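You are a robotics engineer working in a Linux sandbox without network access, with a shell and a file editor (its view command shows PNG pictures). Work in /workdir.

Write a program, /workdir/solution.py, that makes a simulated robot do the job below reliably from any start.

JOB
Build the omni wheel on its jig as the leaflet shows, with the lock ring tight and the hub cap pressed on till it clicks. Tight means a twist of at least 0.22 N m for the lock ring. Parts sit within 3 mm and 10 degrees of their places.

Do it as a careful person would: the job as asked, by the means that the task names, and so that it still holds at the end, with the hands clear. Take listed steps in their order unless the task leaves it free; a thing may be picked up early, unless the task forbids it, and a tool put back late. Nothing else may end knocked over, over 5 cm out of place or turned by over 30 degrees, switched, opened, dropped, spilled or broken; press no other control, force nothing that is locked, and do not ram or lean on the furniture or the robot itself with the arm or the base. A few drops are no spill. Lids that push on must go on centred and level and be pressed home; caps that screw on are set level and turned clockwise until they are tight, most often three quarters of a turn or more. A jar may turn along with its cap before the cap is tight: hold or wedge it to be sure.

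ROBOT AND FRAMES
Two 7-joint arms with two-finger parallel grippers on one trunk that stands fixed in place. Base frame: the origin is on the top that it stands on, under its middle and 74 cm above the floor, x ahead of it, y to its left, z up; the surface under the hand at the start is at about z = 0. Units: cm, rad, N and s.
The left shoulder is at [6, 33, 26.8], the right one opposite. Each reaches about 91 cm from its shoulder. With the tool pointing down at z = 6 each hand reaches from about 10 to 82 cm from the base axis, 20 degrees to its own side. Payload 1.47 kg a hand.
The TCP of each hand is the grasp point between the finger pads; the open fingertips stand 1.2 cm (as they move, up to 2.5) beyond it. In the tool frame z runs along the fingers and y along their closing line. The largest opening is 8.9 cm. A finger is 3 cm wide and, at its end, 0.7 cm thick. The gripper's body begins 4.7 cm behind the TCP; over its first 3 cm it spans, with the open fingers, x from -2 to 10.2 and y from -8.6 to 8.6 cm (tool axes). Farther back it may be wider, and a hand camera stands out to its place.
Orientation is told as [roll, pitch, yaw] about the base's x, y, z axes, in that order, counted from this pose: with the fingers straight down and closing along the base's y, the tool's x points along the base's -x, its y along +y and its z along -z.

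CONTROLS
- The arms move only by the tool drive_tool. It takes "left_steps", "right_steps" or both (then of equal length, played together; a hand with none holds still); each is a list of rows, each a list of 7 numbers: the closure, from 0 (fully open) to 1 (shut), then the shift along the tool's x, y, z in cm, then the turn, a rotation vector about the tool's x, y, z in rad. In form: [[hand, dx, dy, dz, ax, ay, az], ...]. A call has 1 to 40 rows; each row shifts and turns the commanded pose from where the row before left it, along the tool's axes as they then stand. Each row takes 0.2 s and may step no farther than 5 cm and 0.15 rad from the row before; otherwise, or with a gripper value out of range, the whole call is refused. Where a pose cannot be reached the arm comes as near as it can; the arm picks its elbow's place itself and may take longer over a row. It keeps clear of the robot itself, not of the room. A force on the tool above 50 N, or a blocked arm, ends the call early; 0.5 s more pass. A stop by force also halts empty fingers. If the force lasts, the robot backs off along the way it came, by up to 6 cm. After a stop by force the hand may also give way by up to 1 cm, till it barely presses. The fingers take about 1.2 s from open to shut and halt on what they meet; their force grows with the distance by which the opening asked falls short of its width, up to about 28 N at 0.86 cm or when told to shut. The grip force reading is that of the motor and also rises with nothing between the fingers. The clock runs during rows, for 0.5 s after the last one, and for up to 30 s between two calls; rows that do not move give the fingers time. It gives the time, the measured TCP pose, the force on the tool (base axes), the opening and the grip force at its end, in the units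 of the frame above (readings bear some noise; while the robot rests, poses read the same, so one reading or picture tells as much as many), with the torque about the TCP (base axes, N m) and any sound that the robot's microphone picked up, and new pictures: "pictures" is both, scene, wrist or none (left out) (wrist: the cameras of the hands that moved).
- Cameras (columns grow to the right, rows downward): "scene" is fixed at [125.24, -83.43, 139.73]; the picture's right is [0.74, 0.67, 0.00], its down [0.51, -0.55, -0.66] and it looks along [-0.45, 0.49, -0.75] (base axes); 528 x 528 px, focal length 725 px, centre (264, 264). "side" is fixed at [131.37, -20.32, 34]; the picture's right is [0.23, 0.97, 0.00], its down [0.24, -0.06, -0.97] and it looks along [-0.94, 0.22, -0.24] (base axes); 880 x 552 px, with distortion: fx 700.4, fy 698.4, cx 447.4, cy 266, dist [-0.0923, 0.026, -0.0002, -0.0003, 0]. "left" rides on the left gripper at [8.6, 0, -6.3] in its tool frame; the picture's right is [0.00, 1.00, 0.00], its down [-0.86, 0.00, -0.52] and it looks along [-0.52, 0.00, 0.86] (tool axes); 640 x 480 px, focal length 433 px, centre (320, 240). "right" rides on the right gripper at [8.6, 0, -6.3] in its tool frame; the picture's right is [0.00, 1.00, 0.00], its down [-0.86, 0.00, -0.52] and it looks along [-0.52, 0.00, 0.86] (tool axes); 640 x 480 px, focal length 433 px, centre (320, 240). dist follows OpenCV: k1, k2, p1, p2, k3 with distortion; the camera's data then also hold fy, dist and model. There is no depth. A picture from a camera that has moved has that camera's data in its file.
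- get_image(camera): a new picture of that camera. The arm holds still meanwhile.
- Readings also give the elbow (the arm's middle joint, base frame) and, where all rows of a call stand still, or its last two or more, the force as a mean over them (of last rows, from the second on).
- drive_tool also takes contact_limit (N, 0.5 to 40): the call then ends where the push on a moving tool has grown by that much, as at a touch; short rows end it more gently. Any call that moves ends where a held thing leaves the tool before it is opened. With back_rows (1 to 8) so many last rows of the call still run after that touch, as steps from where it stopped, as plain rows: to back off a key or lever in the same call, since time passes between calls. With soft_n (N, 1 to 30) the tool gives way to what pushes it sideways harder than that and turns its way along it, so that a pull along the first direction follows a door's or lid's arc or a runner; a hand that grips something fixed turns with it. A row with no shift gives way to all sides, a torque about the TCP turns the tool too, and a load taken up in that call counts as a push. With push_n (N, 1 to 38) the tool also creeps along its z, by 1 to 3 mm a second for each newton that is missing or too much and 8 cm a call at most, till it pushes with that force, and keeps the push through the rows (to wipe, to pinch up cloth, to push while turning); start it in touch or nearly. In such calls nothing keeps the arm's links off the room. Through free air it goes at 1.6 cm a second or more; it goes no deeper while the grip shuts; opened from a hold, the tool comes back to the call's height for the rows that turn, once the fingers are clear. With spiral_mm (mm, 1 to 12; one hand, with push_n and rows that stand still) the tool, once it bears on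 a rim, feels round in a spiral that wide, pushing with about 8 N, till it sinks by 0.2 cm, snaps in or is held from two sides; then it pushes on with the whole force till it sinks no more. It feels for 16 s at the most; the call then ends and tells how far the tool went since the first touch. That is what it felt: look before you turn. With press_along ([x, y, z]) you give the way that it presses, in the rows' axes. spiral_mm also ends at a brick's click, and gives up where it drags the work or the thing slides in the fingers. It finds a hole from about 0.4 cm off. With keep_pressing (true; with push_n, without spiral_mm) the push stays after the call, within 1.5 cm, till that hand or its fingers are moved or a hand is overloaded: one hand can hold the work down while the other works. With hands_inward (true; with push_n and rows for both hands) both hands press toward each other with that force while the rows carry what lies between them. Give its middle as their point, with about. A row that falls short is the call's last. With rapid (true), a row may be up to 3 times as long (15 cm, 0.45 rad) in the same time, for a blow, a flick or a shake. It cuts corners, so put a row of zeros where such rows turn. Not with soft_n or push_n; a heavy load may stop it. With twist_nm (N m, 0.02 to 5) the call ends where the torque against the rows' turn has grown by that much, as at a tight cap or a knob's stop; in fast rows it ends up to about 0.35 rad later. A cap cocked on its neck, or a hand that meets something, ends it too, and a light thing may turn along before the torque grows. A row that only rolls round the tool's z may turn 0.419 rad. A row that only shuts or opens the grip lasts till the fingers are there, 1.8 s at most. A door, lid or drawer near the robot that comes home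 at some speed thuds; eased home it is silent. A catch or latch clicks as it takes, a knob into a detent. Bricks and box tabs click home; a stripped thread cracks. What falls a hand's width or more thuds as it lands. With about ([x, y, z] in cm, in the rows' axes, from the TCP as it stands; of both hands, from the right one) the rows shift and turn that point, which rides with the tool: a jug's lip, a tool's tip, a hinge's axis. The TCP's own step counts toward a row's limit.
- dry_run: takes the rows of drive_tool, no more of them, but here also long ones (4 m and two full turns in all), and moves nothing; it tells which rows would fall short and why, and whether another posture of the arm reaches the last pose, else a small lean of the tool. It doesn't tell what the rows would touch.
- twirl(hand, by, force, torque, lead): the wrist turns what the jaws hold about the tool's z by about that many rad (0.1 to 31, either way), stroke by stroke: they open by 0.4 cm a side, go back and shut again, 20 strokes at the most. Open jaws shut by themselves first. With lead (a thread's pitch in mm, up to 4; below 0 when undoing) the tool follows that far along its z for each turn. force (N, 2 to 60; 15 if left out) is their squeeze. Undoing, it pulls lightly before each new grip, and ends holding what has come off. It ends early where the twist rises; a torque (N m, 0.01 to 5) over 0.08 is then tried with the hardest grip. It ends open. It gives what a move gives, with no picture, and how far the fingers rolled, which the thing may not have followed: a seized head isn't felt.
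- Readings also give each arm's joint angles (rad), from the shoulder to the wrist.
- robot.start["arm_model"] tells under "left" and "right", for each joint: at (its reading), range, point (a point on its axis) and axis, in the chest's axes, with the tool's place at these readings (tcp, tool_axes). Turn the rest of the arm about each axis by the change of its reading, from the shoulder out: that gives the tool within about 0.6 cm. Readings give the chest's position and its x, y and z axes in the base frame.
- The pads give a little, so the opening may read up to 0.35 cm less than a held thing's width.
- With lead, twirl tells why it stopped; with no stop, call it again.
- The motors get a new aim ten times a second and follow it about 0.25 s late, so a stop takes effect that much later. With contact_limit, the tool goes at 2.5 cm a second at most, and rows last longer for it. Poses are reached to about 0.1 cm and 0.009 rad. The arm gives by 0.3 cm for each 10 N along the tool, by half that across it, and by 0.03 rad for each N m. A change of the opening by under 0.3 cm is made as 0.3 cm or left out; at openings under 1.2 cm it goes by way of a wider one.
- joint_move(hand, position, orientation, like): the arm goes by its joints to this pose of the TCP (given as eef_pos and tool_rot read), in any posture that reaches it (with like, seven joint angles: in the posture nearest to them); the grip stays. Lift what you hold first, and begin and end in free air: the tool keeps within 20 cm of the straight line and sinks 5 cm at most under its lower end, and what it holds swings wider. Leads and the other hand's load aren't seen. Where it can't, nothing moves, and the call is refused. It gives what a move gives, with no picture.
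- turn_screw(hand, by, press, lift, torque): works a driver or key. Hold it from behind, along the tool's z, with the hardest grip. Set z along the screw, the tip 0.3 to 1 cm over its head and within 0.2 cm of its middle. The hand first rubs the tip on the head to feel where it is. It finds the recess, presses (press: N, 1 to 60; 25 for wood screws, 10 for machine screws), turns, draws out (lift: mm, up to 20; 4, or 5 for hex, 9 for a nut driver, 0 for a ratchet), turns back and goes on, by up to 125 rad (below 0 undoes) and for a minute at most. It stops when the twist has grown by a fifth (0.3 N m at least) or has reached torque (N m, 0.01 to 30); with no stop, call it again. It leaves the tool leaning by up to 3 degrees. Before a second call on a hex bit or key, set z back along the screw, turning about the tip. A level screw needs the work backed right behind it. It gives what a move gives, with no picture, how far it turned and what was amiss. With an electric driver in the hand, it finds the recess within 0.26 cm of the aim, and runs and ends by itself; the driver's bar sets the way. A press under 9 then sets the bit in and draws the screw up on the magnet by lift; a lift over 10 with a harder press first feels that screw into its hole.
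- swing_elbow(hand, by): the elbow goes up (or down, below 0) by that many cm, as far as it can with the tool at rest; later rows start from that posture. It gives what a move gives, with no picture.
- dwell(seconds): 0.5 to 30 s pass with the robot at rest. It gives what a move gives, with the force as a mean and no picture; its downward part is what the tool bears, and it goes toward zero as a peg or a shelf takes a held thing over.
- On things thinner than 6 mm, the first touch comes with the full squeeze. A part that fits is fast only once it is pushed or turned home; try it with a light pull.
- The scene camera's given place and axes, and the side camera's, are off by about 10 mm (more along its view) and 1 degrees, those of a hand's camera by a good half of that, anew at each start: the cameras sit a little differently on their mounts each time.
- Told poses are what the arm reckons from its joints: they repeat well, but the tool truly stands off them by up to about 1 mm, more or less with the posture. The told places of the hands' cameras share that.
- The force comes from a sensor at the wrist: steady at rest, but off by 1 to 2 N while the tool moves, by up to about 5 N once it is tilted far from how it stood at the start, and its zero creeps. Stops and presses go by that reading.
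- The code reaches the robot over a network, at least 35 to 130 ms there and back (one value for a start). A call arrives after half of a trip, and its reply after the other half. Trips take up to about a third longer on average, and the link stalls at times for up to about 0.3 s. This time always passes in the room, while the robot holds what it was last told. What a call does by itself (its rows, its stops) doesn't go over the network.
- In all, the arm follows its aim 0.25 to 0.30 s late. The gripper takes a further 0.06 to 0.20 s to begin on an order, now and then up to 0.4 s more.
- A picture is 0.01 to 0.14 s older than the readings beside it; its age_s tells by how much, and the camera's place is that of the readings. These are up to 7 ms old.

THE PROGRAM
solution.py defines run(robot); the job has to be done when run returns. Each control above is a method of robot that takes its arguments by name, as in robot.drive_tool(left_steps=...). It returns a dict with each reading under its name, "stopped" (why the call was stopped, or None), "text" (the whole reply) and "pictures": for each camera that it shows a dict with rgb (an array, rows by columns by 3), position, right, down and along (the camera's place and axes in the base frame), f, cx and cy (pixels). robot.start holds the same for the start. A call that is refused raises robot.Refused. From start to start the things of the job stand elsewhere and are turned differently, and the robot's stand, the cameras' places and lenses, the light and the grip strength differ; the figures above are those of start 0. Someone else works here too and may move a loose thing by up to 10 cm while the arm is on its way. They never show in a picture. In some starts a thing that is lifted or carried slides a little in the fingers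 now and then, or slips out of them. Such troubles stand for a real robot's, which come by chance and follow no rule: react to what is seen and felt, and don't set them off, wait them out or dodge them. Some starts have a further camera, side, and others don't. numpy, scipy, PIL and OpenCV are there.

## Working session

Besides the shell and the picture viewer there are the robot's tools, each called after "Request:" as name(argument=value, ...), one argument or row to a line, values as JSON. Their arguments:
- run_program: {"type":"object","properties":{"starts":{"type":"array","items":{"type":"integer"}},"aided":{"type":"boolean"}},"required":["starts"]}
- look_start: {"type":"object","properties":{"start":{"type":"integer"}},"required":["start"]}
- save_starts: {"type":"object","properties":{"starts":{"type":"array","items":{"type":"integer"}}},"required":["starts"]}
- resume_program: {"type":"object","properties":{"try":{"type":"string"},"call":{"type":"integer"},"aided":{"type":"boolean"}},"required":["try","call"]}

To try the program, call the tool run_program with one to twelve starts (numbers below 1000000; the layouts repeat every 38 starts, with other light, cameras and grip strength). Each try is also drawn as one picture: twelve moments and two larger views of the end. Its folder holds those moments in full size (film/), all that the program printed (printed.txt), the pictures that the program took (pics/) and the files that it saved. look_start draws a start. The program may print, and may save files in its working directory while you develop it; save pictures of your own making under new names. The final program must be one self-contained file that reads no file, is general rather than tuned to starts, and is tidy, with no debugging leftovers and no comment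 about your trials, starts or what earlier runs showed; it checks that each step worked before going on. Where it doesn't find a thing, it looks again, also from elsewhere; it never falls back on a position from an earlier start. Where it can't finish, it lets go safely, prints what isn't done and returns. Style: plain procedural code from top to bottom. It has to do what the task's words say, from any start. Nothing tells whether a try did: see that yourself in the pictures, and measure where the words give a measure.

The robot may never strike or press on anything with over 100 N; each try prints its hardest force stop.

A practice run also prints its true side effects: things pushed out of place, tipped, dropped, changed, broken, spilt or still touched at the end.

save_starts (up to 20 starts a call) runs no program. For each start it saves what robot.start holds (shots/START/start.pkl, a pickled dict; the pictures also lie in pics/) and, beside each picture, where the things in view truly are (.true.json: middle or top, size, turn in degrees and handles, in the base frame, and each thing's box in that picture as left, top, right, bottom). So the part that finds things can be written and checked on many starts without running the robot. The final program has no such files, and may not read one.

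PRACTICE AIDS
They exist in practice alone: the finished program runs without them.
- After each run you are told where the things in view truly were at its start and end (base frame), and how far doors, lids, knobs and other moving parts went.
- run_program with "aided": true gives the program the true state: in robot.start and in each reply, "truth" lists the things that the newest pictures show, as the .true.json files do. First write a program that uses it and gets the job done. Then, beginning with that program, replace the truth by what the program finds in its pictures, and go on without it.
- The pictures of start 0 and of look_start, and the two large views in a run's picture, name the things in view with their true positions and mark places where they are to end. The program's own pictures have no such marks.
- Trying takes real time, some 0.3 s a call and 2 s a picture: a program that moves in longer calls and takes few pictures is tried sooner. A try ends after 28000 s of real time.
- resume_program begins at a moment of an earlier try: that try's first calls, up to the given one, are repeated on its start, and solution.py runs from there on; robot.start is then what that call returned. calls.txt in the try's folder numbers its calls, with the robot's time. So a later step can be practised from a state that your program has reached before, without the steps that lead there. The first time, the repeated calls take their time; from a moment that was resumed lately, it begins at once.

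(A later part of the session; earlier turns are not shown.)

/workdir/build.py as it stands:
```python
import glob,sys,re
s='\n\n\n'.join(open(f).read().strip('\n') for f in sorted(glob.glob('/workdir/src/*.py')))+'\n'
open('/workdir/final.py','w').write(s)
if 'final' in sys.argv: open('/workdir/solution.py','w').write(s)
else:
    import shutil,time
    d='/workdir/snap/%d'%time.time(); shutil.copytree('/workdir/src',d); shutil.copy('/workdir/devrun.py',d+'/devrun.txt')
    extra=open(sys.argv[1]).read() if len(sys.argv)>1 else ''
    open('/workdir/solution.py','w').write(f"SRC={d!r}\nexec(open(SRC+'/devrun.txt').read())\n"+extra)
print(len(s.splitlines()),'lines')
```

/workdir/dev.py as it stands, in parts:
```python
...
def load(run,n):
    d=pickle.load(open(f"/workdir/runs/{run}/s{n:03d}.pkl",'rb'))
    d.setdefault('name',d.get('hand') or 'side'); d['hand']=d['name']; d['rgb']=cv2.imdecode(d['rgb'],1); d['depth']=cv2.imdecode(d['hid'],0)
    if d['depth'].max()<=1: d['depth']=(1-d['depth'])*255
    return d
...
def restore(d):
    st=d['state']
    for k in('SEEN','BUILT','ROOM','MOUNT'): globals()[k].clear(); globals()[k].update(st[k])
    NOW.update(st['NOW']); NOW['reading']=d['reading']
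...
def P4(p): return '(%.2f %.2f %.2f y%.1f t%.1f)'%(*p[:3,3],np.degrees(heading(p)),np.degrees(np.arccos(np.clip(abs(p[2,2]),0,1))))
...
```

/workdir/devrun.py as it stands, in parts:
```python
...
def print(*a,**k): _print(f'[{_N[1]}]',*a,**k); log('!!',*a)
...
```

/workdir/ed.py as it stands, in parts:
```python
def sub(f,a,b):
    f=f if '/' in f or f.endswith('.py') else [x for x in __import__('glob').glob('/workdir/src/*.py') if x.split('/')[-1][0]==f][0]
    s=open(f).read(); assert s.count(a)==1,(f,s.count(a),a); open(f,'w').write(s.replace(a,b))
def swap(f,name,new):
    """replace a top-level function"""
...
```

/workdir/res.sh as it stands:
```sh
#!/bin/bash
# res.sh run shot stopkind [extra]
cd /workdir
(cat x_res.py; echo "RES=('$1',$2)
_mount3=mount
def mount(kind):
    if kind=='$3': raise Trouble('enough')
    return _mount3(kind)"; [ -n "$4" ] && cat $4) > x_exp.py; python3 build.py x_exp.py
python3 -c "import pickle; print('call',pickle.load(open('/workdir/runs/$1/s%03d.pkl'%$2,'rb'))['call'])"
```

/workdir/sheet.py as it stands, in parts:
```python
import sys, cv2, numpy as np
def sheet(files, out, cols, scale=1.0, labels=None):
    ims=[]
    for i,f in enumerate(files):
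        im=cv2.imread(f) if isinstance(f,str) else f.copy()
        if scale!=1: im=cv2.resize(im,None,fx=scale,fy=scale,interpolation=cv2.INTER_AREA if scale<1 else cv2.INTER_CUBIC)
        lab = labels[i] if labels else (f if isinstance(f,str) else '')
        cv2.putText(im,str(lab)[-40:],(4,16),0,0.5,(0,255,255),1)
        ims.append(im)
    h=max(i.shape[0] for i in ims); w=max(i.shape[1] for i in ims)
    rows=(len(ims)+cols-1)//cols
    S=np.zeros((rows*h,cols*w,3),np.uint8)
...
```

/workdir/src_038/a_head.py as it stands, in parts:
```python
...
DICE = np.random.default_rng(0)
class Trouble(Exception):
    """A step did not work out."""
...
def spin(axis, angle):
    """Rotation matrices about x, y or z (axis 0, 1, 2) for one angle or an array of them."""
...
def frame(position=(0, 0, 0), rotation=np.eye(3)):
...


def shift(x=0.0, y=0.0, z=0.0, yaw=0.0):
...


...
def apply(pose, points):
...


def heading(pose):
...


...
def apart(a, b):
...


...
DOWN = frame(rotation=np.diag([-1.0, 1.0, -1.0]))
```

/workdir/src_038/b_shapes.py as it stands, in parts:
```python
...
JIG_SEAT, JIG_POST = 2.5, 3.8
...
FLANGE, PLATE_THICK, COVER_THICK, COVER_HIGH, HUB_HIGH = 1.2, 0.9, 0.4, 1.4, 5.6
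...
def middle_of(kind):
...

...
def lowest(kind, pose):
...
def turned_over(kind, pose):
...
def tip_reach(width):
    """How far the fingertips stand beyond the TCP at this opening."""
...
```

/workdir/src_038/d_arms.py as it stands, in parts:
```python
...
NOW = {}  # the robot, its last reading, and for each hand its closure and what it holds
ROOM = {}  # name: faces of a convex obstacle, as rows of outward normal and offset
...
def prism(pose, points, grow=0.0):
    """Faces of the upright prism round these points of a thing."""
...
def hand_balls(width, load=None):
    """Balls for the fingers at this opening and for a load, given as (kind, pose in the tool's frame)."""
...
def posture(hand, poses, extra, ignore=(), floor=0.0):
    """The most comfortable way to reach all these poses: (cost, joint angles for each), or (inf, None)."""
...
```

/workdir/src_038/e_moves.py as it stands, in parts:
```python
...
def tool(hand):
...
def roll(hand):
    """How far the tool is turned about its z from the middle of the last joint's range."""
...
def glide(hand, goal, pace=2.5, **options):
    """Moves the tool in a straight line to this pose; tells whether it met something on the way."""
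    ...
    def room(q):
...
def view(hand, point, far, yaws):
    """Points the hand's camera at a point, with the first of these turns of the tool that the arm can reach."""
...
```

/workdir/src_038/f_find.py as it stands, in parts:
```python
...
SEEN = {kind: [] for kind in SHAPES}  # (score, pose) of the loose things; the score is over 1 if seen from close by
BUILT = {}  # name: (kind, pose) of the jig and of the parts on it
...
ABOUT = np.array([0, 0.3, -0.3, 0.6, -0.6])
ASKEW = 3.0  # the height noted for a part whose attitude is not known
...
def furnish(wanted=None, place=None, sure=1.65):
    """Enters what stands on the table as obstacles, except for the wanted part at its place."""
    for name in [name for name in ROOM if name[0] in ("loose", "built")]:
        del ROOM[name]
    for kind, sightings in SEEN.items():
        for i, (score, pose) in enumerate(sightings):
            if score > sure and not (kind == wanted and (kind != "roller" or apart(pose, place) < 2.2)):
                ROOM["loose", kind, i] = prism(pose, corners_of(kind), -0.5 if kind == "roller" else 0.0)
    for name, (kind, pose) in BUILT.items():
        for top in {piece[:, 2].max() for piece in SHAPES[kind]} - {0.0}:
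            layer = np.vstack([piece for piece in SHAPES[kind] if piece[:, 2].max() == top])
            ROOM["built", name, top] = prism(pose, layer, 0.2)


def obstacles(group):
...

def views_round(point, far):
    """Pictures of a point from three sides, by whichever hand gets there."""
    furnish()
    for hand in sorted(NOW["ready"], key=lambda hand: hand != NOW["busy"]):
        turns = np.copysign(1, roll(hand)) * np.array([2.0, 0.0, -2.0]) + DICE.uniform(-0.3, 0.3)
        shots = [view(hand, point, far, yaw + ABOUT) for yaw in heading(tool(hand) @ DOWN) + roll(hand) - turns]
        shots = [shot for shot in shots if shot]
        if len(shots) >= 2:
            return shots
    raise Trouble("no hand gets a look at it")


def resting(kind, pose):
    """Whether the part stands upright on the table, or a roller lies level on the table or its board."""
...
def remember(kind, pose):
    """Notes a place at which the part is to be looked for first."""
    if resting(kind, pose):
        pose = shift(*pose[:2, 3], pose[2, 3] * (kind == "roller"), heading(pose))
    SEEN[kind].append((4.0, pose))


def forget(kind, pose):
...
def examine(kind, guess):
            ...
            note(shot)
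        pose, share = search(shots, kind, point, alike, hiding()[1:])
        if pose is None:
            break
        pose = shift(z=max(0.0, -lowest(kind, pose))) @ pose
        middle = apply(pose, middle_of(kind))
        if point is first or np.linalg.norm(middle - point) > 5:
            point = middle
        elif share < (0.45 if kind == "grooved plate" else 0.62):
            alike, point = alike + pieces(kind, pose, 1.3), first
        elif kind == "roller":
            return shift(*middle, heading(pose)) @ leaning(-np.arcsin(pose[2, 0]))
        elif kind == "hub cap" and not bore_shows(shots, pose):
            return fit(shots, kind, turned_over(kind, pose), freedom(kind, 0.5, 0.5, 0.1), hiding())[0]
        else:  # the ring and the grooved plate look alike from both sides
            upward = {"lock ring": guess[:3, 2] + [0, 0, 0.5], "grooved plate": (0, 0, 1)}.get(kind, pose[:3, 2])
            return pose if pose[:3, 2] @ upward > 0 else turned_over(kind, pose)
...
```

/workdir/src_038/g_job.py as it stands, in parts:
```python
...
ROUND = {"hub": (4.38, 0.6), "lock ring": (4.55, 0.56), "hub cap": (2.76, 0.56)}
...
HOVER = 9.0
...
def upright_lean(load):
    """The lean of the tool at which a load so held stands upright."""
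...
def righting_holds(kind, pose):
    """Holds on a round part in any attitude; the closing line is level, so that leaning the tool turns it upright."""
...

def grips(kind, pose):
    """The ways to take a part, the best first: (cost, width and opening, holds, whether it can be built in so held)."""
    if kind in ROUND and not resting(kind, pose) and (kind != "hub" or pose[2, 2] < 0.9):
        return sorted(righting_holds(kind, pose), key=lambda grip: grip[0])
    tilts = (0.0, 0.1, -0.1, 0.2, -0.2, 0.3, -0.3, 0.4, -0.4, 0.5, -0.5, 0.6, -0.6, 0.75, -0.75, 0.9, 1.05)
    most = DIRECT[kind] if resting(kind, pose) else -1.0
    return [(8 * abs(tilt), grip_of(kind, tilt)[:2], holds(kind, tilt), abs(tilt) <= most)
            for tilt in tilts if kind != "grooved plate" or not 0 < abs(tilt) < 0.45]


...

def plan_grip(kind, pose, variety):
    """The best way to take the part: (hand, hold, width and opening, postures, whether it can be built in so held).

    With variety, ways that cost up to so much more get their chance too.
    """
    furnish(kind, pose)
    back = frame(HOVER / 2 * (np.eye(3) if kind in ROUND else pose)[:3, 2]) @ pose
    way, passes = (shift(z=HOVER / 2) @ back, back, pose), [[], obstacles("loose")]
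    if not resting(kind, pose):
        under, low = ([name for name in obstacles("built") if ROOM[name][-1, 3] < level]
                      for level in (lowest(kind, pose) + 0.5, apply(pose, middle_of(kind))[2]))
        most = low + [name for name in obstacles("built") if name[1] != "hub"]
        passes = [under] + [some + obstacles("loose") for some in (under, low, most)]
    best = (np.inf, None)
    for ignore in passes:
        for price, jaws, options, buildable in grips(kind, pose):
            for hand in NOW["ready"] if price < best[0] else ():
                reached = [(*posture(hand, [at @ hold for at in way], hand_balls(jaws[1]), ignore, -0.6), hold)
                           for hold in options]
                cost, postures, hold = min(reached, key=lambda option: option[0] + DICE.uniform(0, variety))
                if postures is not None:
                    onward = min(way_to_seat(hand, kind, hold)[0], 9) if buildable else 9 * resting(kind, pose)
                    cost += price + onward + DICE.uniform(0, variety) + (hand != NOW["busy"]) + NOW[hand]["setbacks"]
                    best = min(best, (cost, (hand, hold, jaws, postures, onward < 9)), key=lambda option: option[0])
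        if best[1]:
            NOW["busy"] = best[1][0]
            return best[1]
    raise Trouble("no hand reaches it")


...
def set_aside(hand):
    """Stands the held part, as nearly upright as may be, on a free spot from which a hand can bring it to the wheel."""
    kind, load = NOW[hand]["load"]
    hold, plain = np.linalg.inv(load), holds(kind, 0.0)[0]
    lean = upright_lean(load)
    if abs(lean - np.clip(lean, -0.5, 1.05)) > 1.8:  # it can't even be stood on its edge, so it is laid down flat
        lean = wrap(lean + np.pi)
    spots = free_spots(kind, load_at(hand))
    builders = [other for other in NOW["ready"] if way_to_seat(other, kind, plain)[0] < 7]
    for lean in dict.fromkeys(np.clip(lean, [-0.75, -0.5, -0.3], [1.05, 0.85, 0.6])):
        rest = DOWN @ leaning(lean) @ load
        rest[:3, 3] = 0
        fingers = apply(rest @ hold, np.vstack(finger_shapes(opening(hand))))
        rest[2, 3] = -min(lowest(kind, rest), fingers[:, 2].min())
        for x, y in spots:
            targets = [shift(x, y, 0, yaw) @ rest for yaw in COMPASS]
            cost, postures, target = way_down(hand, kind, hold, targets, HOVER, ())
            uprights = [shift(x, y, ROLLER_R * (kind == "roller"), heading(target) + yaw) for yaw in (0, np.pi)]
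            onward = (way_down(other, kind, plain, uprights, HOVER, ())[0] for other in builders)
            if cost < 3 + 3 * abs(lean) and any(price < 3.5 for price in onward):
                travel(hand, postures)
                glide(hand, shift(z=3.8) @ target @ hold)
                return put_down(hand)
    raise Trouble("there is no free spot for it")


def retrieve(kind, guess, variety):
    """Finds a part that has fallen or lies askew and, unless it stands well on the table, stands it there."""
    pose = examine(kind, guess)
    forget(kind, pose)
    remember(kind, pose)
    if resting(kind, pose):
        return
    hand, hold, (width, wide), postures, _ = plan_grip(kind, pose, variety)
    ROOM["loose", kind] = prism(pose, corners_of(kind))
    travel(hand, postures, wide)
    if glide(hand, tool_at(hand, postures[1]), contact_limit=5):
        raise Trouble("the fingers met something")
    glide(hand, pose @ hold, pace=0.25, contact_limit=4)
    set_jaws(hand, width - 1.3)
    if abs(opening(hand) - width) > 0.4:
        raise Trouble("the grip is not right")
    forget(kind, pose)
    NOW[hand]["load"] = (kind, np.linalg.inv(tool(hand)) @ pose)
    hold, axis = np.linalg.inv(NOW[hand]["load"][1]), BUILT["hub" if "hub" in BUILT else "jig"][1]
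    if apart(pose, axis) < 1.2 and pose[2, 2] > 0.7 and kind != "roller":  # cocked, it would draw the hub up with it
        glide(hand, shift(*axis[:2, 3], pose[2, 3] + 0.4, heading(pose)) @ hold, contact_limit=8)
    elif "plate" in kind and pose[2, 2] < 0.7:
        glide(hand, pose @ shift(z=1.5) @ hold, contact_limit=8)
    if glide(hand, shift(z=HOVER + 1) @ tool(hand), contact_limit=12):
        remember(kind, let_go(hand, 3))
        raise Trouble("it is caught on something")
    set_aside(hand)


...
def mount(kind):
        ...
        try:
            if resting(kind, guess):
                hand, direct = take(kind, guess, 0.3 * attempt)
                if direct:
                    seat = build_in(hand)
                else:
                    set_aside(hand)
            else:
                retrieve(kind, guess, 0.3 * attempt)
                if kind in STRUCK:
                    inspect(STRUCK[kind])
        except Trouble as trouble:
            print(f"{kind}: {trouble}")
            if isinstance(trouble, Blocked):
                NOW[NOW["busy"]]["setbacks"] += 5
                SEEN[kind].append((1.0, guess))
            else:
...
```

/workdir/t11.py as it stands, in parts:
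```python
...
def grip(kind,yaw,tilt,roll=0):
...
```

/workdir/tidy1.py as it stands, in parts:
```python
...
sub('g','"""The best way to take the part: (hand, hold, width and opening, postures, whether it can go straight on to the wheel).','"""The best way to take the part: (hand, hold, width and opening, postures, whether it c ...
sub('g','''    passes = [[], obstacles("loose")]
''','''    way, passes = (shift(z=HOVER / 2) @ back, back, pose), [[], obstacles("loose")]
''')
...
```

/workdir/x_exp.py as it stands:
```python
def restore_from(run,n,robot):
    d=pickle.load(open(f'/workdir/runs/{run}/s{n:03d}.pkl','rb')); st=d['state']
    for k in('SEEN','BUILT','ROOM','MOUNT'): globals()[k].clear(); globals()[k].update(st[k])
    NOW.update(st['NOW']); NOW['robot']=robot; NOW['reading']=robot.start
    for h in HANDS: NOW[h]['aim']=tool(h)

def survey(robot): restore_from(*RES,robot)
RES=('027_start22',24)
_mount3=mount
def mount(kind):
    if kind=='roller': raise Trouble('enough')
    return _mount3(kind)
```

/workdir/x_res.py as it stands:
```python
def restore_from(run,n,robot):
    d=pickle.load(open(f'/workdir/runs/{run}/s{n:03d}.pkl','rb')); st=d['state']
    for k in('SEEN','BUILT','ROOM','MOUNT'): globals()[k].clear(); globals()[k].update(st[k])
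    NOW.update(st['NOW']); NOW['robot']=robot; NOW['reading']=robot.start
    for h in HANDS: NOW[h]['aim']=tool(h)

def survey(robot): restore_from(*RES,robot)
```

View /workdir/pics/o.png

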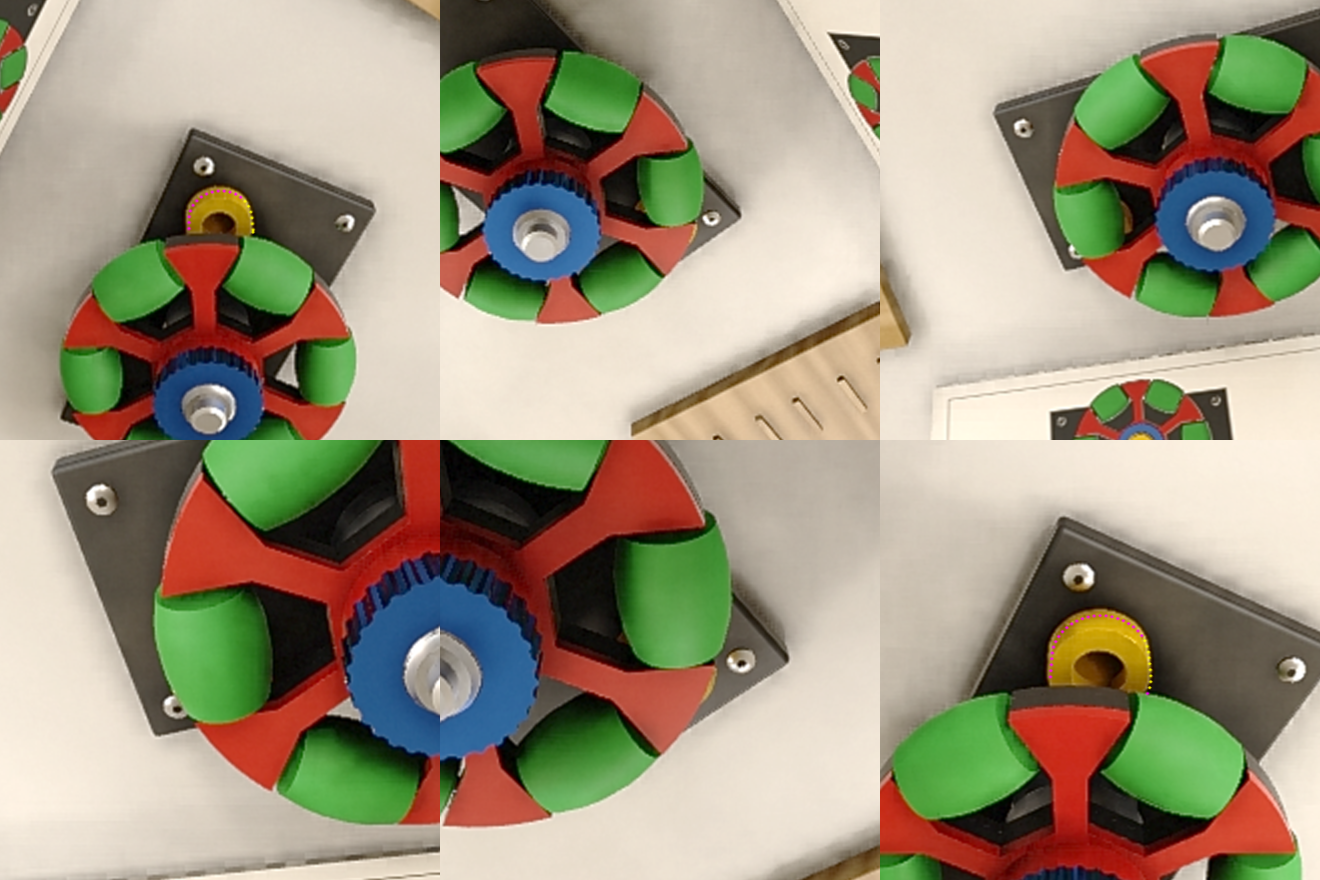

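```bash
cd /workdir && cat ed.py && cat > e40.py <<'EOF'
from ed import *
sub('f','''            ROOM["built", name, top] = prism(pose, layer, 0.2)
''','''            ROOM["built", name, top] = np.vstack([(0, 0, -1, -lowest(kind, pose)), prism(pose, layer, 0.2)])
''')
swap('f','views_round','''def out_from_under(point):
    """The direction that leads out from under the wheel's rim; None for a point that isn't under it."""
    way = np.subtract(point, BUILT["jig"][1][:3, 3])
    if "grooved plate" in BUILT and way[2] < JIG_SEAT + FLANGE and 3 < np.hypot(*way[:2]) < 9:
        return np.arctan2(way[1], way[0])


def views_round(point, far):
    """Pictures of a point from three sides, by whichever hand gets there."""
    furnish()
    outward = out_from_under(point)
    for hand in sorted(NOW["ready"], key=lambda hand: hand != NOW["busy"]):
        turns = np.copysign(1, roll(hand)) * np.array([2.0, 0.0, -2.0])
        yaws = heading(tool(hand) @ DOWN) + roll(hand) - turns if outward is None else outward + np.pi - 0.4 * turns
        shots = [view(hand, point, far, yaw + ABOUT) for yaw in yaws + DICE.uniform(-0.3, 0.3)]
        shots = [shot for shot in shots if shot]
        if len(shots) >= 2:
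            return shots
    raise Trouble("no hand gets a look at it")
''')
sub('f','''share < (0.45 if kind == "grooved plate" else 0.62)''','''share < {"hub": 0.5, "grooved plate": 0.45}.get(kind, 0.62)''')
sub('g','''def grips(kind, pose):''','''def end_holds(kind, pose):
    """Holds on the two ends of a round part on its side, only good for moving it to where there is more room."""
    length = 2 * middle_of(kind)[2]
    across = frame(rotation=spin(2, -np.pi / 2) @ spin(0, np.pi / 2)) @ shift(z=0.35 - tip_reach(length))
    for lean in (0.0, 0.3, -0.3, 0.6, -0.6) if abs(pose[2, 2]) < 0.5 else ():
        upper_side = shift(*middle_of(kind), np.arctan2(pose[2, 1], pose[2, 0]) + lean)
        options = [upper_side @ across @ shift(yaw=yaw) for yaw in (0, np.pi)]
        yield 30 + 4 * abs(lean), (length, length + 1.7), options, False


def grips(kind, pose):''')
sub('g','''sorted(righting_holds(kind, pose), key=lambda grip: grip[0])''','''sorted([*righting_holds(kind, pose), *end_holds(kind, pose)], key=lambda grip: grip[0])''')
sub('g','''def plan_grip(kind, pose, variety):''','''def approach(kind, pose, hold):
    """The tool's way to a grip: from above, then along the part's axis or, to a fallen round one, along the fingers."""
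    fallen, step = kind in ROUND and not resting(kind, pose), HOVER / 2
    back = pose @ hold @ shift(z=-step) if fallen else pose @ shift(z=step) @ hold
    return shift(z=max(step, HOVER + (pose @ hold - back)[2, 3])) @ back, back, pose @ hold


def plan_grip(kind, pose, variety):''')
sub('g','''    back = frame(HOVER / 2 * (np.eye(3) if kind in ROUND else pose)[:3, 2]) @ pose
    way, passes = (shift(z=HOVER / 2) @ back, back, pose), [[], obstacles("loose")]
''','''    passes = [[], obstacles("loose")]
''')
sub('g','''posture(hand, [at @ hold for at in way], hand_balls(jaws[1]), ignore, -0.6)''','''posture(hand, approach(kind, pose, hold), hand_balls(jaws[1]), ignore, -0.6)''')
sub('g','''    lean = upright_lean(load)
    if abs(lean''','''    lean = upright_lean(load) if abs(load[1, 2]) < 0.9 else 0.0  # held by its ends, it stays on its side
    if abs(lean''')
sub('g','''def retrieve(kind, guess, variety):
    """Finds a part that has fallen or lies askew and, unless it stands well on the table, stands it there."""
''','''def retrieve(kind, guess, variety, anyway):
    """Finds a part that has fallen or lies askew and stands it on a free spot, unless it stands well where it is."""
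''')
sub('g','''    if resting(kind, pose):
        return
    hand, hold, (width''','''    if resting(kind, pose) and not anyway:
        return
    hand, hold, (width''')
sub('g','''retrieve(kind, guess, 0.3 * attempt)''','''retrieve(kind, guess, 0.3 * attempt, anyway=attempt % 8 > 3)''')
sub('g','''        glide(hand, pose @ shift(z=1.5) @ hold, contact_limit=8)
''','''        glide(hand, pose @ shift(z=1.5) @ hold, contact_limit=8)
    elif outward is not None:
        glide(hand, shift(*apply(shift(yaw=outward), (9.5 - apart(pose, axis), 0, 0.3))) @ tool(hand), contact_limit=8)
''')
sub('g','''    if apart(pose, axis) < 1.2 and pose[2, 2] > 0.7''','''    outward = out_from_under(apply(pose, middle_of(kind)))
    if apart(pose, axis) < 1.2 and pose[2, 2] > 0.7''')
EOF
PYTHONPATH=. python3 e40.py && python3 wrapl.py -v | tail -5; cat > t27.py <<'EOF'
from dev import *
import time
for run,n,kind,pose in (('037_start148',22,'hub',np.load('hub_037_start148.npy')),('037_start133',20,'hub',np.load('hub_037_start133.npy')),
    ('037_start136',150,'hub cap',turned_over('hub cap',shift(33.4,-20.6,0.85)))):
    restore(load(run,n)); forget(kind,pose); t=time.time()
    try:
        r=plan_grip(kind,pose,0.3); T=pose@r[1]; print(run,r[0],r[2],P4(T),'x',T[:3,0],'y',T[:3,1],'z',T[:3,2],r[3],time.time()-t)
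    except Trouble as e: print(run,e,time.time()-t)
EOF
python3 t27.py
```

```text
def sub(f,a,b):
    f=f if '/' in f or f.endswith('.py') else [x for x in __import__('glob').glob('/workdir/src/*.py') if x.split('/')[-1][0]==f][0]
    s=open(f).read(); assert s.count(a)==1,(f,s.count(a),a); open(f,'w').write(s.replace(a,b))
def swap(f,name,new):
    """replace a top-level function"""
    import re
    f=[x for x in __import__('glob').glob('/workdir/src/*.py') if x.split('/')[-1][0]==f][0]
    s=open(f).read(); m=re.search(r'^def '+name+r'\(.*?(?=^\S|\Z)',s[:],re.S|re.M)
    i=s.index('def '+name+'(') if s.startswith('def '+name+'(') else s.index('\ndef '+name+'(')+1
    m=re.compile(r'\n\n\n(?=\S)|\Z').search(s,i)
    t=s[m.start():]
    open(f,'w').write(s[:i]+new.strip('\n')+(t if t else '\n') if new.strip() else s[:i].rstrip('\n')+(t if t else '\n'))
037_start148 left (np.float64(5.6), np.float64(7.3)) (52.26 -7.35 3.04 y21.0 t38.0) x [0.786 0.303 0.539] y [ 0.158 -0.941  0.298] z [ 0.598 -0.149 -0.788] [[-0.318  0.806  1.294  2.101 -1.746  0.955  2.206]
 [-0.298  1.023  1.275  2.101 -1.954  1.069  2.262]
 [-0.216  1.08   1.159  1.991 -2.015  1.011  2.262]] 0.6751139163970947
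037_start133 right (4.38, 6.08) (16.61 -33.44 2.93 y-108.6 t60.2) x [-0.158 -0.472  0.867] y [-0.948  0.318  0.   ] z [-0.276 -0.822 -0.498] [[ 2.637  1.026 -1.582  2.714  0.341  1.57   2.14 ]
 [ 2.426  0.912 -1.281  2.708  0.435  1.355  2.267]
 [ 2.388  0.883 -1.18   2.816  0.494  1.213  2.267]] 0.19777774810791016
037_start136 right (2.76, 4.46) (33.40 -20.89 3.86 y-90.0 t28.6) x [-0.    -0.878 -0.479] y [-1.  0.  0.] z [ 0.     0.479 -0.878] [[-0.659 -0.6    0.679  2.809  0.988  1.139  0.902]
 [-0.616 -0.379  0.716  2.847  1.058  0.89   0.814]
 [ 0.304 -0.115 -0.085  2.854  1.073  0.55   0.814]] 10.500163316726685
```

```bash
cd /workdir && cat > x_seen.py <<'EOF'
_s0=survey
def survey(robot):
    _s0(robot); SEEN[HINT[0]]=[(4.0,shift(*HINT[1],ASKEW))]
EOF
(cat x_seen.py; echo "HINT=('hub',(50,-9))") > x_h.py; ./res.sh 037_start148 16 'grooved plate' x_h.py; ls runs/037_start148/s01[4-7].pkl; for n in 17 18; do python3 -c "import pickle; print(pickle.load(open('runs/037_start148/s0$n.pkl','rb'))['call'])"; done; ./res.sh 037_start148 17 'grooved plate' x_h.py
```

```text
1846 lines
call 67
runs/037_start148/s014.pkl
runs/037_start148/s015.pkl
runs/037_start148/s016.pkl
runs/037_start148/s017.pkl
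70
73
call 70Traceback (most recent call last):
  File "/workdir/build.py", line 7, in <module>
    d='/workdir/snap/%d'%time.time(); shutil.copytree('/workdir/src',d); shutil.copy('/workdir/devrun.py',d+'/devrun.txt')
                                      ~~~~~~~~~~~~~~~^^^^^^^^^^^^^^^^^^
    return _copytree(entries=entries, src=src, dst=dst, symlinks=symlinks,
                     ignore=ignore, copy_function=copy_function,
                     ignore_dangling_symlinks=ignore_dangling_symlinks,
                     dirs_exist_ok=dirs_exist_ok)
    os.makedirs(dst, exist_ok=dirs_exist_ok)
    ~~~~~~~~~~~^^^^^^^^^^^^^^^^^^^^^^^^^^^^^
  File "<frozen os>", line 228, in makedirs
FileExistsError: [Errno 17] File exists: '/workdir/snap/1798198166'
```

```bash
cd /workdir && sed -i "s/'\/workdir\/snap\/%d'%time.time()/'\/workdir\/snap\/%d'%(time.time()*1000)/" build.py && ./res.sh 037_start148 17 'grooved plate' x_h.py
```

```text
1846 lines
call 70
```

Request:
resume_program(
  try="037_start148",
  call=70,
  aided=true,
)

```text
start 148: the program ran to its end; ended at 404 s after 130 calls; force stops 0; side effects: none; picture: runs/039_start148/film.png
truly, at the start (base frame, cm): wheel hub middle [42.2, -30.2, 2.8], turned -128.0 degrees; grooved plate middle [22.0, 11.5, 0.5], turned -73.0 degrees; cover plate middle [52.0, 15.4, 0.7], turned 161.0 degrees; roller middle [18.1, -43.4, 2.4], turned -146.0 degrees; roller middle [22.4, -50.1, 2.4], turned 34.0 degrees; roller middle [22.2, -40.6, 2.4], turned -146.0 degrees; roller middle [26.6, -47.4, 2.4], turned 34.0 degrees; roller middle [26.4, -37.9, 2.4], turned -146.0 degrees; roller middle [30.8, -44.5, 2.4], turned -146.0 degrees; lock ring middle [22.2, -6.1, 0.6], turned -84.0 degrees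; hub cap middle [43.6, -44.4, 0.8], turned -98.0 degrees; wheel leaflet middle [64.8, -18.7, 13.3], turned -90.0 degrees
truly, at the end (base frame, cm): wheel hub middle [36.5, -15.0, 5.3], turned 149.0 degrees; grooved plate middle [22.0, 11.5, 0.5], turned -73.0 degrees; cover plate middle [52.0, 15.4, 0.7], turned 161.0 degrees; roller middle [18.1, -43.4, 2.4], turned -146.0 degrees; roller middle [22.4, -50.1, 2.4], turned 34.0 degrees; roller middle [22.2, -40.6, 2.4], turned -146.0 degrees; roller middle [26.6, -47.4, 2.4], turned 34.0 degrees; roller middle [26.4, -37.9, 2.4], turned -146.0 degrees; roller middle [30.8, -44.5, 2.4], turned -146.0 degrees; lock ring middle [22.2, -6.1, 0.6], turned -84.0 degrees; hub cap middle [43.6, -44.4, 0.8], turned -98.0 degrees; wheel leaflet middle [64.8, -18.7, 13.3], turned -90.0 degrees; roller board middle [24.4, -44.0, 0.7], turned -56.0 degrees
[129] Stopped: enough.
[130] Not put on: grooved plate, roller, cover plate, lock ring, hub cap.
```

```bash
cd /workdir && grep -E '!!|examine|plan_grip|let_go|drive_tool' runs/039_start148/log.txt | cut -c1-210; (cat x_seen.py; echo "HINT=('hub',(20,-30))") > x_h.py; ./res.sh 037_start133 18 'grooved plate' x_h.py
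```

```text
[19 t=172 r=150] examine hub mid [53.34 -7.6   1.62] tilt 107 truth [([53.3, -7.7, 1.6], 107)]
[19 t=172 r=151] plan_grip hub (53.79 -10.23 2.45 y-158.9 t72.8) left lean -3.14 direct True q [-0.21  1.07  1.15  1.99 -2.01  1.01 -0.88]
[26 t=201 r=171]     drive_tool {'contact_limit': 4} (52.06 -7.31 3.41 y-158.6 t38.0) F [0.4, -0.6, 0.9] T [0.02, 0.09, 0.01] stopped in row 19 (left hand): touch
[33 t=217 r=192]     drive_tool {'contact_limit': 3} (22.48 -12.94 4.48 y-120.1 t0.2) F [0.5, -0.2, 0.4] T [0.02, 0.07, 0.0] stopped in row 10 (left hand): touch
[35 t=220 r=194] let_go (24.80 -14.38 2.21 y-120.3 t89.8) up -0.00 tool (22.43 -12.90 13.53 y-120.1 t0.2)
[55 t=256 r=246] examine hub mid [ 21.55 -12.56   1.64] tilt 107 truth [([21.6, -12.7, 1.6], 108)]
[55 t=256 r=246] plan_grip hub (23.86 -13.90 2.48 y60.1 t72.6) left lean 1.62 direct True q [ 1.51  0.32 -0.26  2.32 -0.27  0.33 -2.15]
[66 t=294 r=272]     drive_tool {'contact_limit': 3} (26.45 -14.11 2.80 y-150.5 t60.2) F [0.4, -0.2, 0.2] T [-0.02, 0.03, -0.02] stopped in row 10 (left hand): touch
[68 t=297 r=273] let_go (25.58 -14.68 1.22 y118.9 t32.8) up 0.84 tool (26.46 -14.07 11.79 y-150.4 t60.1)
[95 t=347 r=335] examine hub mid [ 25.43 -14.52   2.8 ] tilt 0 truth [([25.4, -14.6, 2.8], 0)]
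[95 t=347 r=335] plan_grip hub (25.42 -14.53 0.00 y-180.0 t0.0) left lean 0.00 direct True q [ 1.18  0.42  0.    2.07  0.    0.65 -1.44]
[99 t=365 r=351] plan_grip hub (25.41 -14.55 0.00 y0.5 t0.0) left lean -0.00 direct True q [ 1.18  0.42 -0.    2.07  0.    0.65 -2.47]
[117 t=388 r=380]     drive_tool {'contact_limit': 4} (36.37 -14.94 6.60 y178.4 t0.3) F [0.4, -0.2, 0.3] T [0.04, 0.07, 0.0] stopped in row 10 (left hand): touch
[119 t=390 r=383] let_go (36.46 -14.91 2.50 y30.2 t0.2) up 1.00 tool (36.41 -14.95 12.62 y178.4 t0.3)
[129 t=402 r=396] !! Stopped: enough.
[130 t=404 r=397] !! Not put on: grooved plate, roller, cover plate, lock ring, hub cap.
1846 lines
call 99
```

Request:
resume_program(
  try="037_start133",
  call=99,
  aided=true,
)

```text
start 133: the program ran to its end; ended at 548 s after 147 calls; force stops 0; side effects: none; picture: runs/040_start133/film.png
truly, at the start (base frame, cm): wheel hub middle [16.8, -4.5, 2.8], turned 77.0 degrees; grooved plate middle [24.1, 16.8, 0.5], turned -89.0 degrees; cover plate middle [33.3, -1.8, 0.7], turned -34.0 degrees; roller middle [22.4, -37.6, 2.4], turned 143.0 degrees; roller middle [17.5, -44.0, 2.4], turned -37.0 degrees; roller middle [26.4, -40.7, 2.4], turned 143.0 degrees; roller middle [21.5, -47.0, 2.4], turned -37.0 degrees; roller middle [30.3, -43.7, 2.4], turned 143.0 degrees; roller middle [25.5, -50.1, 2.4], turned 143.0 degrees; lock ring middle [6.1, -22.9, 0.6], turned 100.0 degrees; hub cap middle [40.4, -23.4, 0.8], turned -23.0 degrees; wheel leaflet middle [56.2, -33.6, 13.3], turned -87.0 degrees
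truly, at the end (base frame, cm): wheel hub middle [26.5, -20.0, 5.3], turned 90.0 degrees; grooved plate middle [24.1, 16.8, 0.5], turned -89.0 degrees; cover plate middle [33.3, -1.8, 0.7], turned -34.0 degrees; roller middle [22.3, -37.7, 2.4], turned 143.0 degrees; roller middle [17.5, -44.1, 2.4], turned 143.0 degrees; roller middle [26.3, -40.7, 2.4], turned 143.0 degrees; roller middle [21.5, -47.1, 2.4], turned 143.0 degrees; roller middle [30.3, -43.7, 2.4], turned 143.0 degrees; roller middle [25.5, -50.1, 2.4], turned 143.0 degrees; lock ring middle [6.1, -22.9, 0.6], turned 100.0 degrees; hub cap middle [40.4, -23.4, 0.8], turned -23.0 degrees; roller board middle [23.9, -43.9, 0.7], turned -127.0 degrees; wheel leaflet middle [56.2, -33.6, 13.3], turned -87.0 degrees
[146] Stopped: enough.
[147] Not put on: grooved plate, roller, cover plate, lock ring, hub cap.
```

```bash
cd /workdir && grep -E '!!|examine|plan_grip|let_go|drive_tool|polish' runs/040_start133/log.txt | cut -c1-210 | head -70; (cat x_seen.py; echo "HINT=('hub cap',(32,-17))") > x_h.py; ./res.sh 037_start136 145 'none' x_h.py
```

```text
[19 t=250 r=220] polish hub [1, 2, 3] 0.40 mid [ 16.79 -34.31   2.31] tilt 89 truth [([16.7, -33.0, 1.6], 108)]
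[19 t=250 r=223] polish hub [1, 2, 3] 0.42 mid [ 16.72 -33.56   2.35] tilt 155 truth [([16.7, -33.0, 1.6], 108)]
[30 t=278 r=257] polish hub [4, 5, 6] 0.31 mid [ 15.34 -33.93   3.21] tilt 92 truth [([16.7, -33.0, 1.6], 108)]
[30 t=278 r=261] polish hub [4, 5, 6] 0.52 mid [ 16.62 -33.1    1.4 ] tilt 109 truth [([16.7, -33.0, 1.6], 108)]
[30 t=278 r=261] examine hub mid [ 16.62 -33.1    1.63] tilt 109 truth [([16.7, -33.0, 1.6], 108)]
[30 t=278 r=261] plan_grip hub (15.85 -35.63 2.53 y163.4 t71.3) left lean 2.03 direct True q [1.21 0.86 0.11 1.42 0.48 0.83 0.61]
[42 t=320 r=305]     drive_tool {'contact_limit': 3} (16.77 -13.16 4.30 y-30.1 t0.1) F [0.0, -0.5, 0.6] T [0.0, -0.03, 0.01] stopped in row 10 (left hand): touch
[44 t=323 r=307] let_go (15.38 -15.51 2.28 y150.0 t89.7) up -0.01 tool (16.72 -13.10 13.27 y-30.1 t0.1)
[55 t=337 r=330] polish hub [7, 8, 9] 0.42 mid [ 16.62 -13.27   2.54] tilt 115 truth [([17.0, -12.2, 1.6], 108)]
[55 t=337 r=334] polish hub [7, 8, 9] 0.63 mid [ 17.01 -12.26   1.29] tilt 111 truth [([17.0, -12.2, 1.6], 108)]
[65 t=363 r=362] polish hub [10, 11, 12] 0.54 mid [ 17.02 -12.26   1.54] tilt 109 truth [([17.0, -12.2, 1.6], 108)]
[65 t=363 r=366] polish hub [10, 11, 12] 0.56 mid [ 17.16 -12.14   1.32] tilt 109 truth [([17.0, -12.2, 1.6], 108)]
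[65 t=363 r=366] examine hub mid [ 17.16 -12.14   1.63] tilt 109 truth [([17.0, -12.2, 1.6], 108)]
[65 t=363 r=366] plan_grip hub (15.76 -14.39 2.53 y68.7 t71.3) left lean 1.65 direct True q [1.09 0.28 0.23 2.37 0.36 0.34 1.99]
[76 t=407 r=403]     drive_tool {'contact_limit': 3} (15.89 -17.96 3.07 y-149.9 t60.2) F [0.1, 0.4, 0.7] T [-0.02, -0.07, 0.09] stopped in row 9 (left hand): touch
[78 t=410 r=405] let_go (14.94 -18.55 1.48 y25.7 t34.4) up 0.83 tool (15.85 -17.89 12.06 y-149.8 t60.1)
[89 t=429 r=419]     drive_tool {} (17.95 -29.09 28.08 y-75.7 t0.4) F [2.7, 1.0, -0.9] T [0.01, -0.08, 0.02] the right upper arm leant on something, up to 5 N
[97 t=441 r=440] polish hub [13, 14, 15] 0.60 mid [ 15.51 -17.75   2.47] tilt 1 truth [([15.5, -17.7, 2.8], 0)]
[97 t=441 r=444] polish hub [13, 14, 15] 0.62 mid [ 15.53 -17.75   2.47] tilt 1 truth [([15.5, -17.7, 2.8], 0)]
[110 t=471 r=478] polish hub [16, 17, 18] 0.59 mid [ 15.51 -17.81   2.62] tilt 0 truth [([15.5, -17.7, 2.8], 0)]
[110 t=471 r=481] polish hub [16, 17, 18] 0.58 mid [ 15.52 -17.79   2.63] tilt 1 truth [([15.5, -17.7, 2.8], 0)]
[110 t=471 r=481] examine hub mid [ 15.51 -17.81   2.82] tilt 0 truth [([15.5, -17.7, 2.8], 0)]
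[110 t=471 r=482] plan_grip hub (15.53 -17.81 0.00 y151.1 t0.0) left lean -0.00 direct True q [ 1.39  0.43 -0.    2.05  0.    0.66  0.36]
[114 t=488 r=498] plan_grip hub (15.39 -17.81 0.00 y31.7 t0.0) left lean 0.00 direct True q [ 1.39  0.43  0.    2.05 -0.    0.66  1.42]
[132 t=512 r=528]     drive_tool {'contact_limit': 4} (26.51 -20.08 7.47 y-0.6 t0.3) F [-0.5, 0.8, -0.9] T [-0.07, -0.04, 0.01] stopped in row 7 (left hand): touch
[133 t=529 r=556]     drive_tool {'push_n': 6, 'spiral_mm': 4} (26.47 -20.04 6.62 y0.3 t0.5) F [-1.7, 2.6, 7.9] T [0.17, -0.08, 0.05] the left tool went since the first touch: [0.0, 0.05, 0.01]
[136 t=533 r=560] let_go (26.48 -20.14 2.50 y31.1 t0.4) up 1.00 tool (26.48 -20.06 12.62 y0.3 t0.4)
[146 t=547 r=574] !! Stopped: enough.
[147 t=548 r=575] !! Not put on: grooved plate, roller, cover plate, lock ring, hub cap.
1846 lines
call 702
```

```bash
cd /workdir && grep -n -B6 -A6 'leant' runs/040_start133/log.txt | cut -c1-250; sed -n '178,196p' runs/040_start133/calls.txt | cut -c1-300; grep -l 'leant' runs/*/log.txt | head -20; grep -h 'leant' runs/0[3-9]*/log.txt | cut -c1-200 | head -20
```

```text
19-[65 t=363 r=362] polish hub [10, 11, 12] 0.54 mid [ 17.02 -12.26   1.54] tilt 109 truth [([17.0, -12.2, 1.6], 108)]
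20-[65 t=363 r=366] polish hub [10, 11, 12] 0.56 mid [ 17.16 -12.14   1.32] tilt 109 truth [([17.0, -12.2, 1.6], 108)]
21-[65 t=363 r=366] examine hub mid [ 17.16 -12.14   1.63] tilt 109 truth [([17.0, -12.2, 1.6], 108)]
22-[65 t=363 r=366] plan_grip hub (15.76 -14.39 2.53 y68.7 t71.3) left lean 1.65 direct True q [1.09 0.28 0.23 2.37 0.36 0.34 1.99]
23-[76 t=407 r=403]     drive_tool {'contact_limit': 3} (15.89 -17.96 3.07 y-149.9 t60.2) F [0.1, 0.4, 0.7] T [-0.02, -0.07, 0.09] stopped in row 9 (left hand): touch
24-[78 t=410 r=405] let_go (14.94 -18.55 1.48 y25.7 t34.4) up 0.83 tool (15.85 -17.89 12.06 y-149.8 t60.1)
25:[89 t=429 r=419]     drive_tool {} (17.95 -29.09 28.08 y-75.7 t0.4) F [2.7, 1.0, -0.9] T [0.01, -0.08, 0.02] the right upper arm leant on something, up to 5 N
26-[97 t=441 r=435] hunt hub 0.95 mid [ 16.27 -17.59   2.83] tilt 4 truth [([15.5, -17.7, 2.8], 0)]
27-[97 t=441 r=436] hunt hub 0.95 mid [ 16.2  -17.68   2.83] tilt 4 truth [([15.5, -17.7, 2.8], 0)]
28-[97 t=441 r=440] polish hub [13, 14, 15] 0.60 mid [ 15.51 -17.75   2.47] tilt 1 truth [([15.5, -17.7, 2.8], 0)]
29-[97 t=441 r=444] polish hub [13, 14, 15] 0.62 mid [ 15.53 -17.75   2.47] tilt 1 truth [([15.5, -17.7, 2.8], 0)]
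30-[110 t=471 r=473] hunt hub 0.83 mid [ 15.87 -17.35   2.82] tilt 4 truth [([15.5, -17.7, 2.8], 0)]
31-[110 t=471 r=475] hunt hub 0.85 mid [ 15.81 -17.32   2.81] tilt 3 truth [([15.5, -17.7, 2.8], 0)]
178 411.2 s joint_move
179 412.8 s joint_move
180 415.2 s joint_move
181 416.5 s joint_move
182 418.0 s joint_move
183 419.4 s joint_move
184 421.2 s joint_move
185 422.7 s joint_move
186 425.4 s joint_move
187 427.2 s joint_move
188 428.9 s drive_tool
189 430.0 s dwell
190 430.1 s get_image
191 433.2 s joint_move
192 434.3 s dwell
193 434.5 s get_image
194 439.9 s joint_move
195 441.0 s dwell
196 441.1 s get_image
runs/019_start13/log.txt
runs/026_start0/log.txt
runs/032_start10/log.txt
runs/037_start118/log.txt
runs/040_start133/log.txt
[72 t=676 r=79]     drive_tool {} (17.52 -27.22 13.57 y-60.3 t12.9) F [3.5, 1.5, -1.7] T [-0.08, 0.21, 0.0] the right upper arm leant on something, up to 5 N
[72 t=676 r=79]     joint_move {} (-27.02 -63.35 28.02 y-46.0 t0.1) F [0.1, -0.2, 0.0] T [0.03, 0.03, 0.0] the right upper arm leant on something, up to 5 N
[72 t=676 r=79]     joint_move {} (-27.02 -63.35 28.02 y-46.0 t0.1) F [0.1, -0.2, 0.0] T [0.03, 0.03, 0.0] the right upper arm leant on something, up to 5 N
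[72 t=676 r=80]     joint_move {} (-27.02 -63.35 28.02 y-46.0 t0.1) F [0.1, -0.2, 0.0] T [0.03, 0.03, 0.0] the right upper arm leant on something, up to 5 N
[72 t=676 r=80]     joint_move {} (-27.02 -63.35 28.02 y-46.0 t0.1) F [0.1, -0.2, 0.0] T [0.03, 0.03, 0.0] the right upper arm leant on something, up to 5 N
[73 t=710 r=151]     joint_move {} (22.31 -23.48 16.16 y61.5 t0.1) F [-0.2, 0.3, -0.6] T [-0.04, -0.04, 0.0] the right upper arm leant on something, up to 6 N
[738 t=1333 r=2439]     drive_tool {} (11.23 -3.08 47.77 y171.6 t0.3) F [-0.6, -5.5, 6.5] T [-0.35, -0.02, -0.09] the left forearm leant on something, up to 10 N
[738 t=1333 r=2442]     joint_move {} (17.82 -40.06 11.94 y-90.1 t5.5) F [-0.2, -0.5, 0.5] T [0.09, 0.0, 0.0] the left forearm leant on something, up to 10 N
[738 t=1333 r=2442]     joint_move {} (17.82 -40.06 11.94 y-90.1 t5.5) F [-0.2, -0.5, 0.5] T [0.09, 0.0, 0.0] the left forearm leant on something, up to 10 N
[738 t=1333 r=2447]     joint_move {} (17.82 -40.06 11.94 y-90.1 t5.5) F [-0.2, -0.5, 0.5] T [0.09, 0.0, 0.0] the left forearm leant on something, up to 10 N
[738 t=1333 r=2448]     joint_move {} (17.82 -40.06 11.94 y-90.1 t5.5) F [-0.2, -0.5, 0.5] T [0.09, 0.0, 0.0] the left forearm leant on something, up to 10 N
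[738 t=1333 r=2455]     joint_move {} (17.82 -40.06 11.94 y-90.1 t5.5) F [-0.2, -0.5, 0.5] T [0.09, 0.0, 0.0] the left forearm leant on something, up to 10 N
[738 t=1333 r=2456]     joint_move {} (17.82 -40.06 11.94 y-90.1 t5.5) F [-0.2, -0.5, 0.5] T [0.09, 0.0, 0.0] the left forearm leant on something, up to 10 N
[738 t=1333 r=2457]     joint_move {} (17.82 -40.06 11.94 y-90.1 t5.5) F [-0.2, -0.5, 0.5] T [0.09, 0.0, 0.0] the left forearm leant on something, up to 10 N
[738 t=1333 r=2457]     joint_move {} (17.82 -40.06 11.94 y-90.1 t5.5) F [-0.2, -0.5, 0.5] T [0.09, 0.0, 0.0] the left forearm leant on something, up to 10 N
[738 t=1333 r=2481]     joint_move {} (17.82 -40.06 11.94 y-90.1 t5.5) F [-0.2, -0.5, 0.5] T [0.09, 0.0, 0.0] the left forearm leant on something, up to 10 N
[738 t=1333 r=2481]     joint_move {} (17.82 -40.06 11.94 y-90.1 t5.5) F [-0.2, -0.5, 0.5] T [0.09, 0.0, 0.0] the left forearm leant on something, up to 10 N
[738 t=1333 r=2484]     joint_move {} (17.82 -40.06 11.94 y-90.1 t5.5) F [-0.2, -0.5, 0.5] T [0.09, 0.0, 0.0] the left forearm leant on something, up to 10 N
[738 t=1333 r=2485]     joint_move {} (17.82 -40.06 11.94 y-90.1 t5.5) F [-0.2, -0.5, 0.5] T [0.09, 0.0, 0.0] the left forearm leant on something, up to 10 N
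[738 t=1333 r=2488]     joint_move {} (17.82 -40.06 11.94 y-90.1 t5.5) F [-0.2, -0.5, 0.5] T [0.09, 0.0, 0.0] the left forearm leant on something, up to 10 N
```

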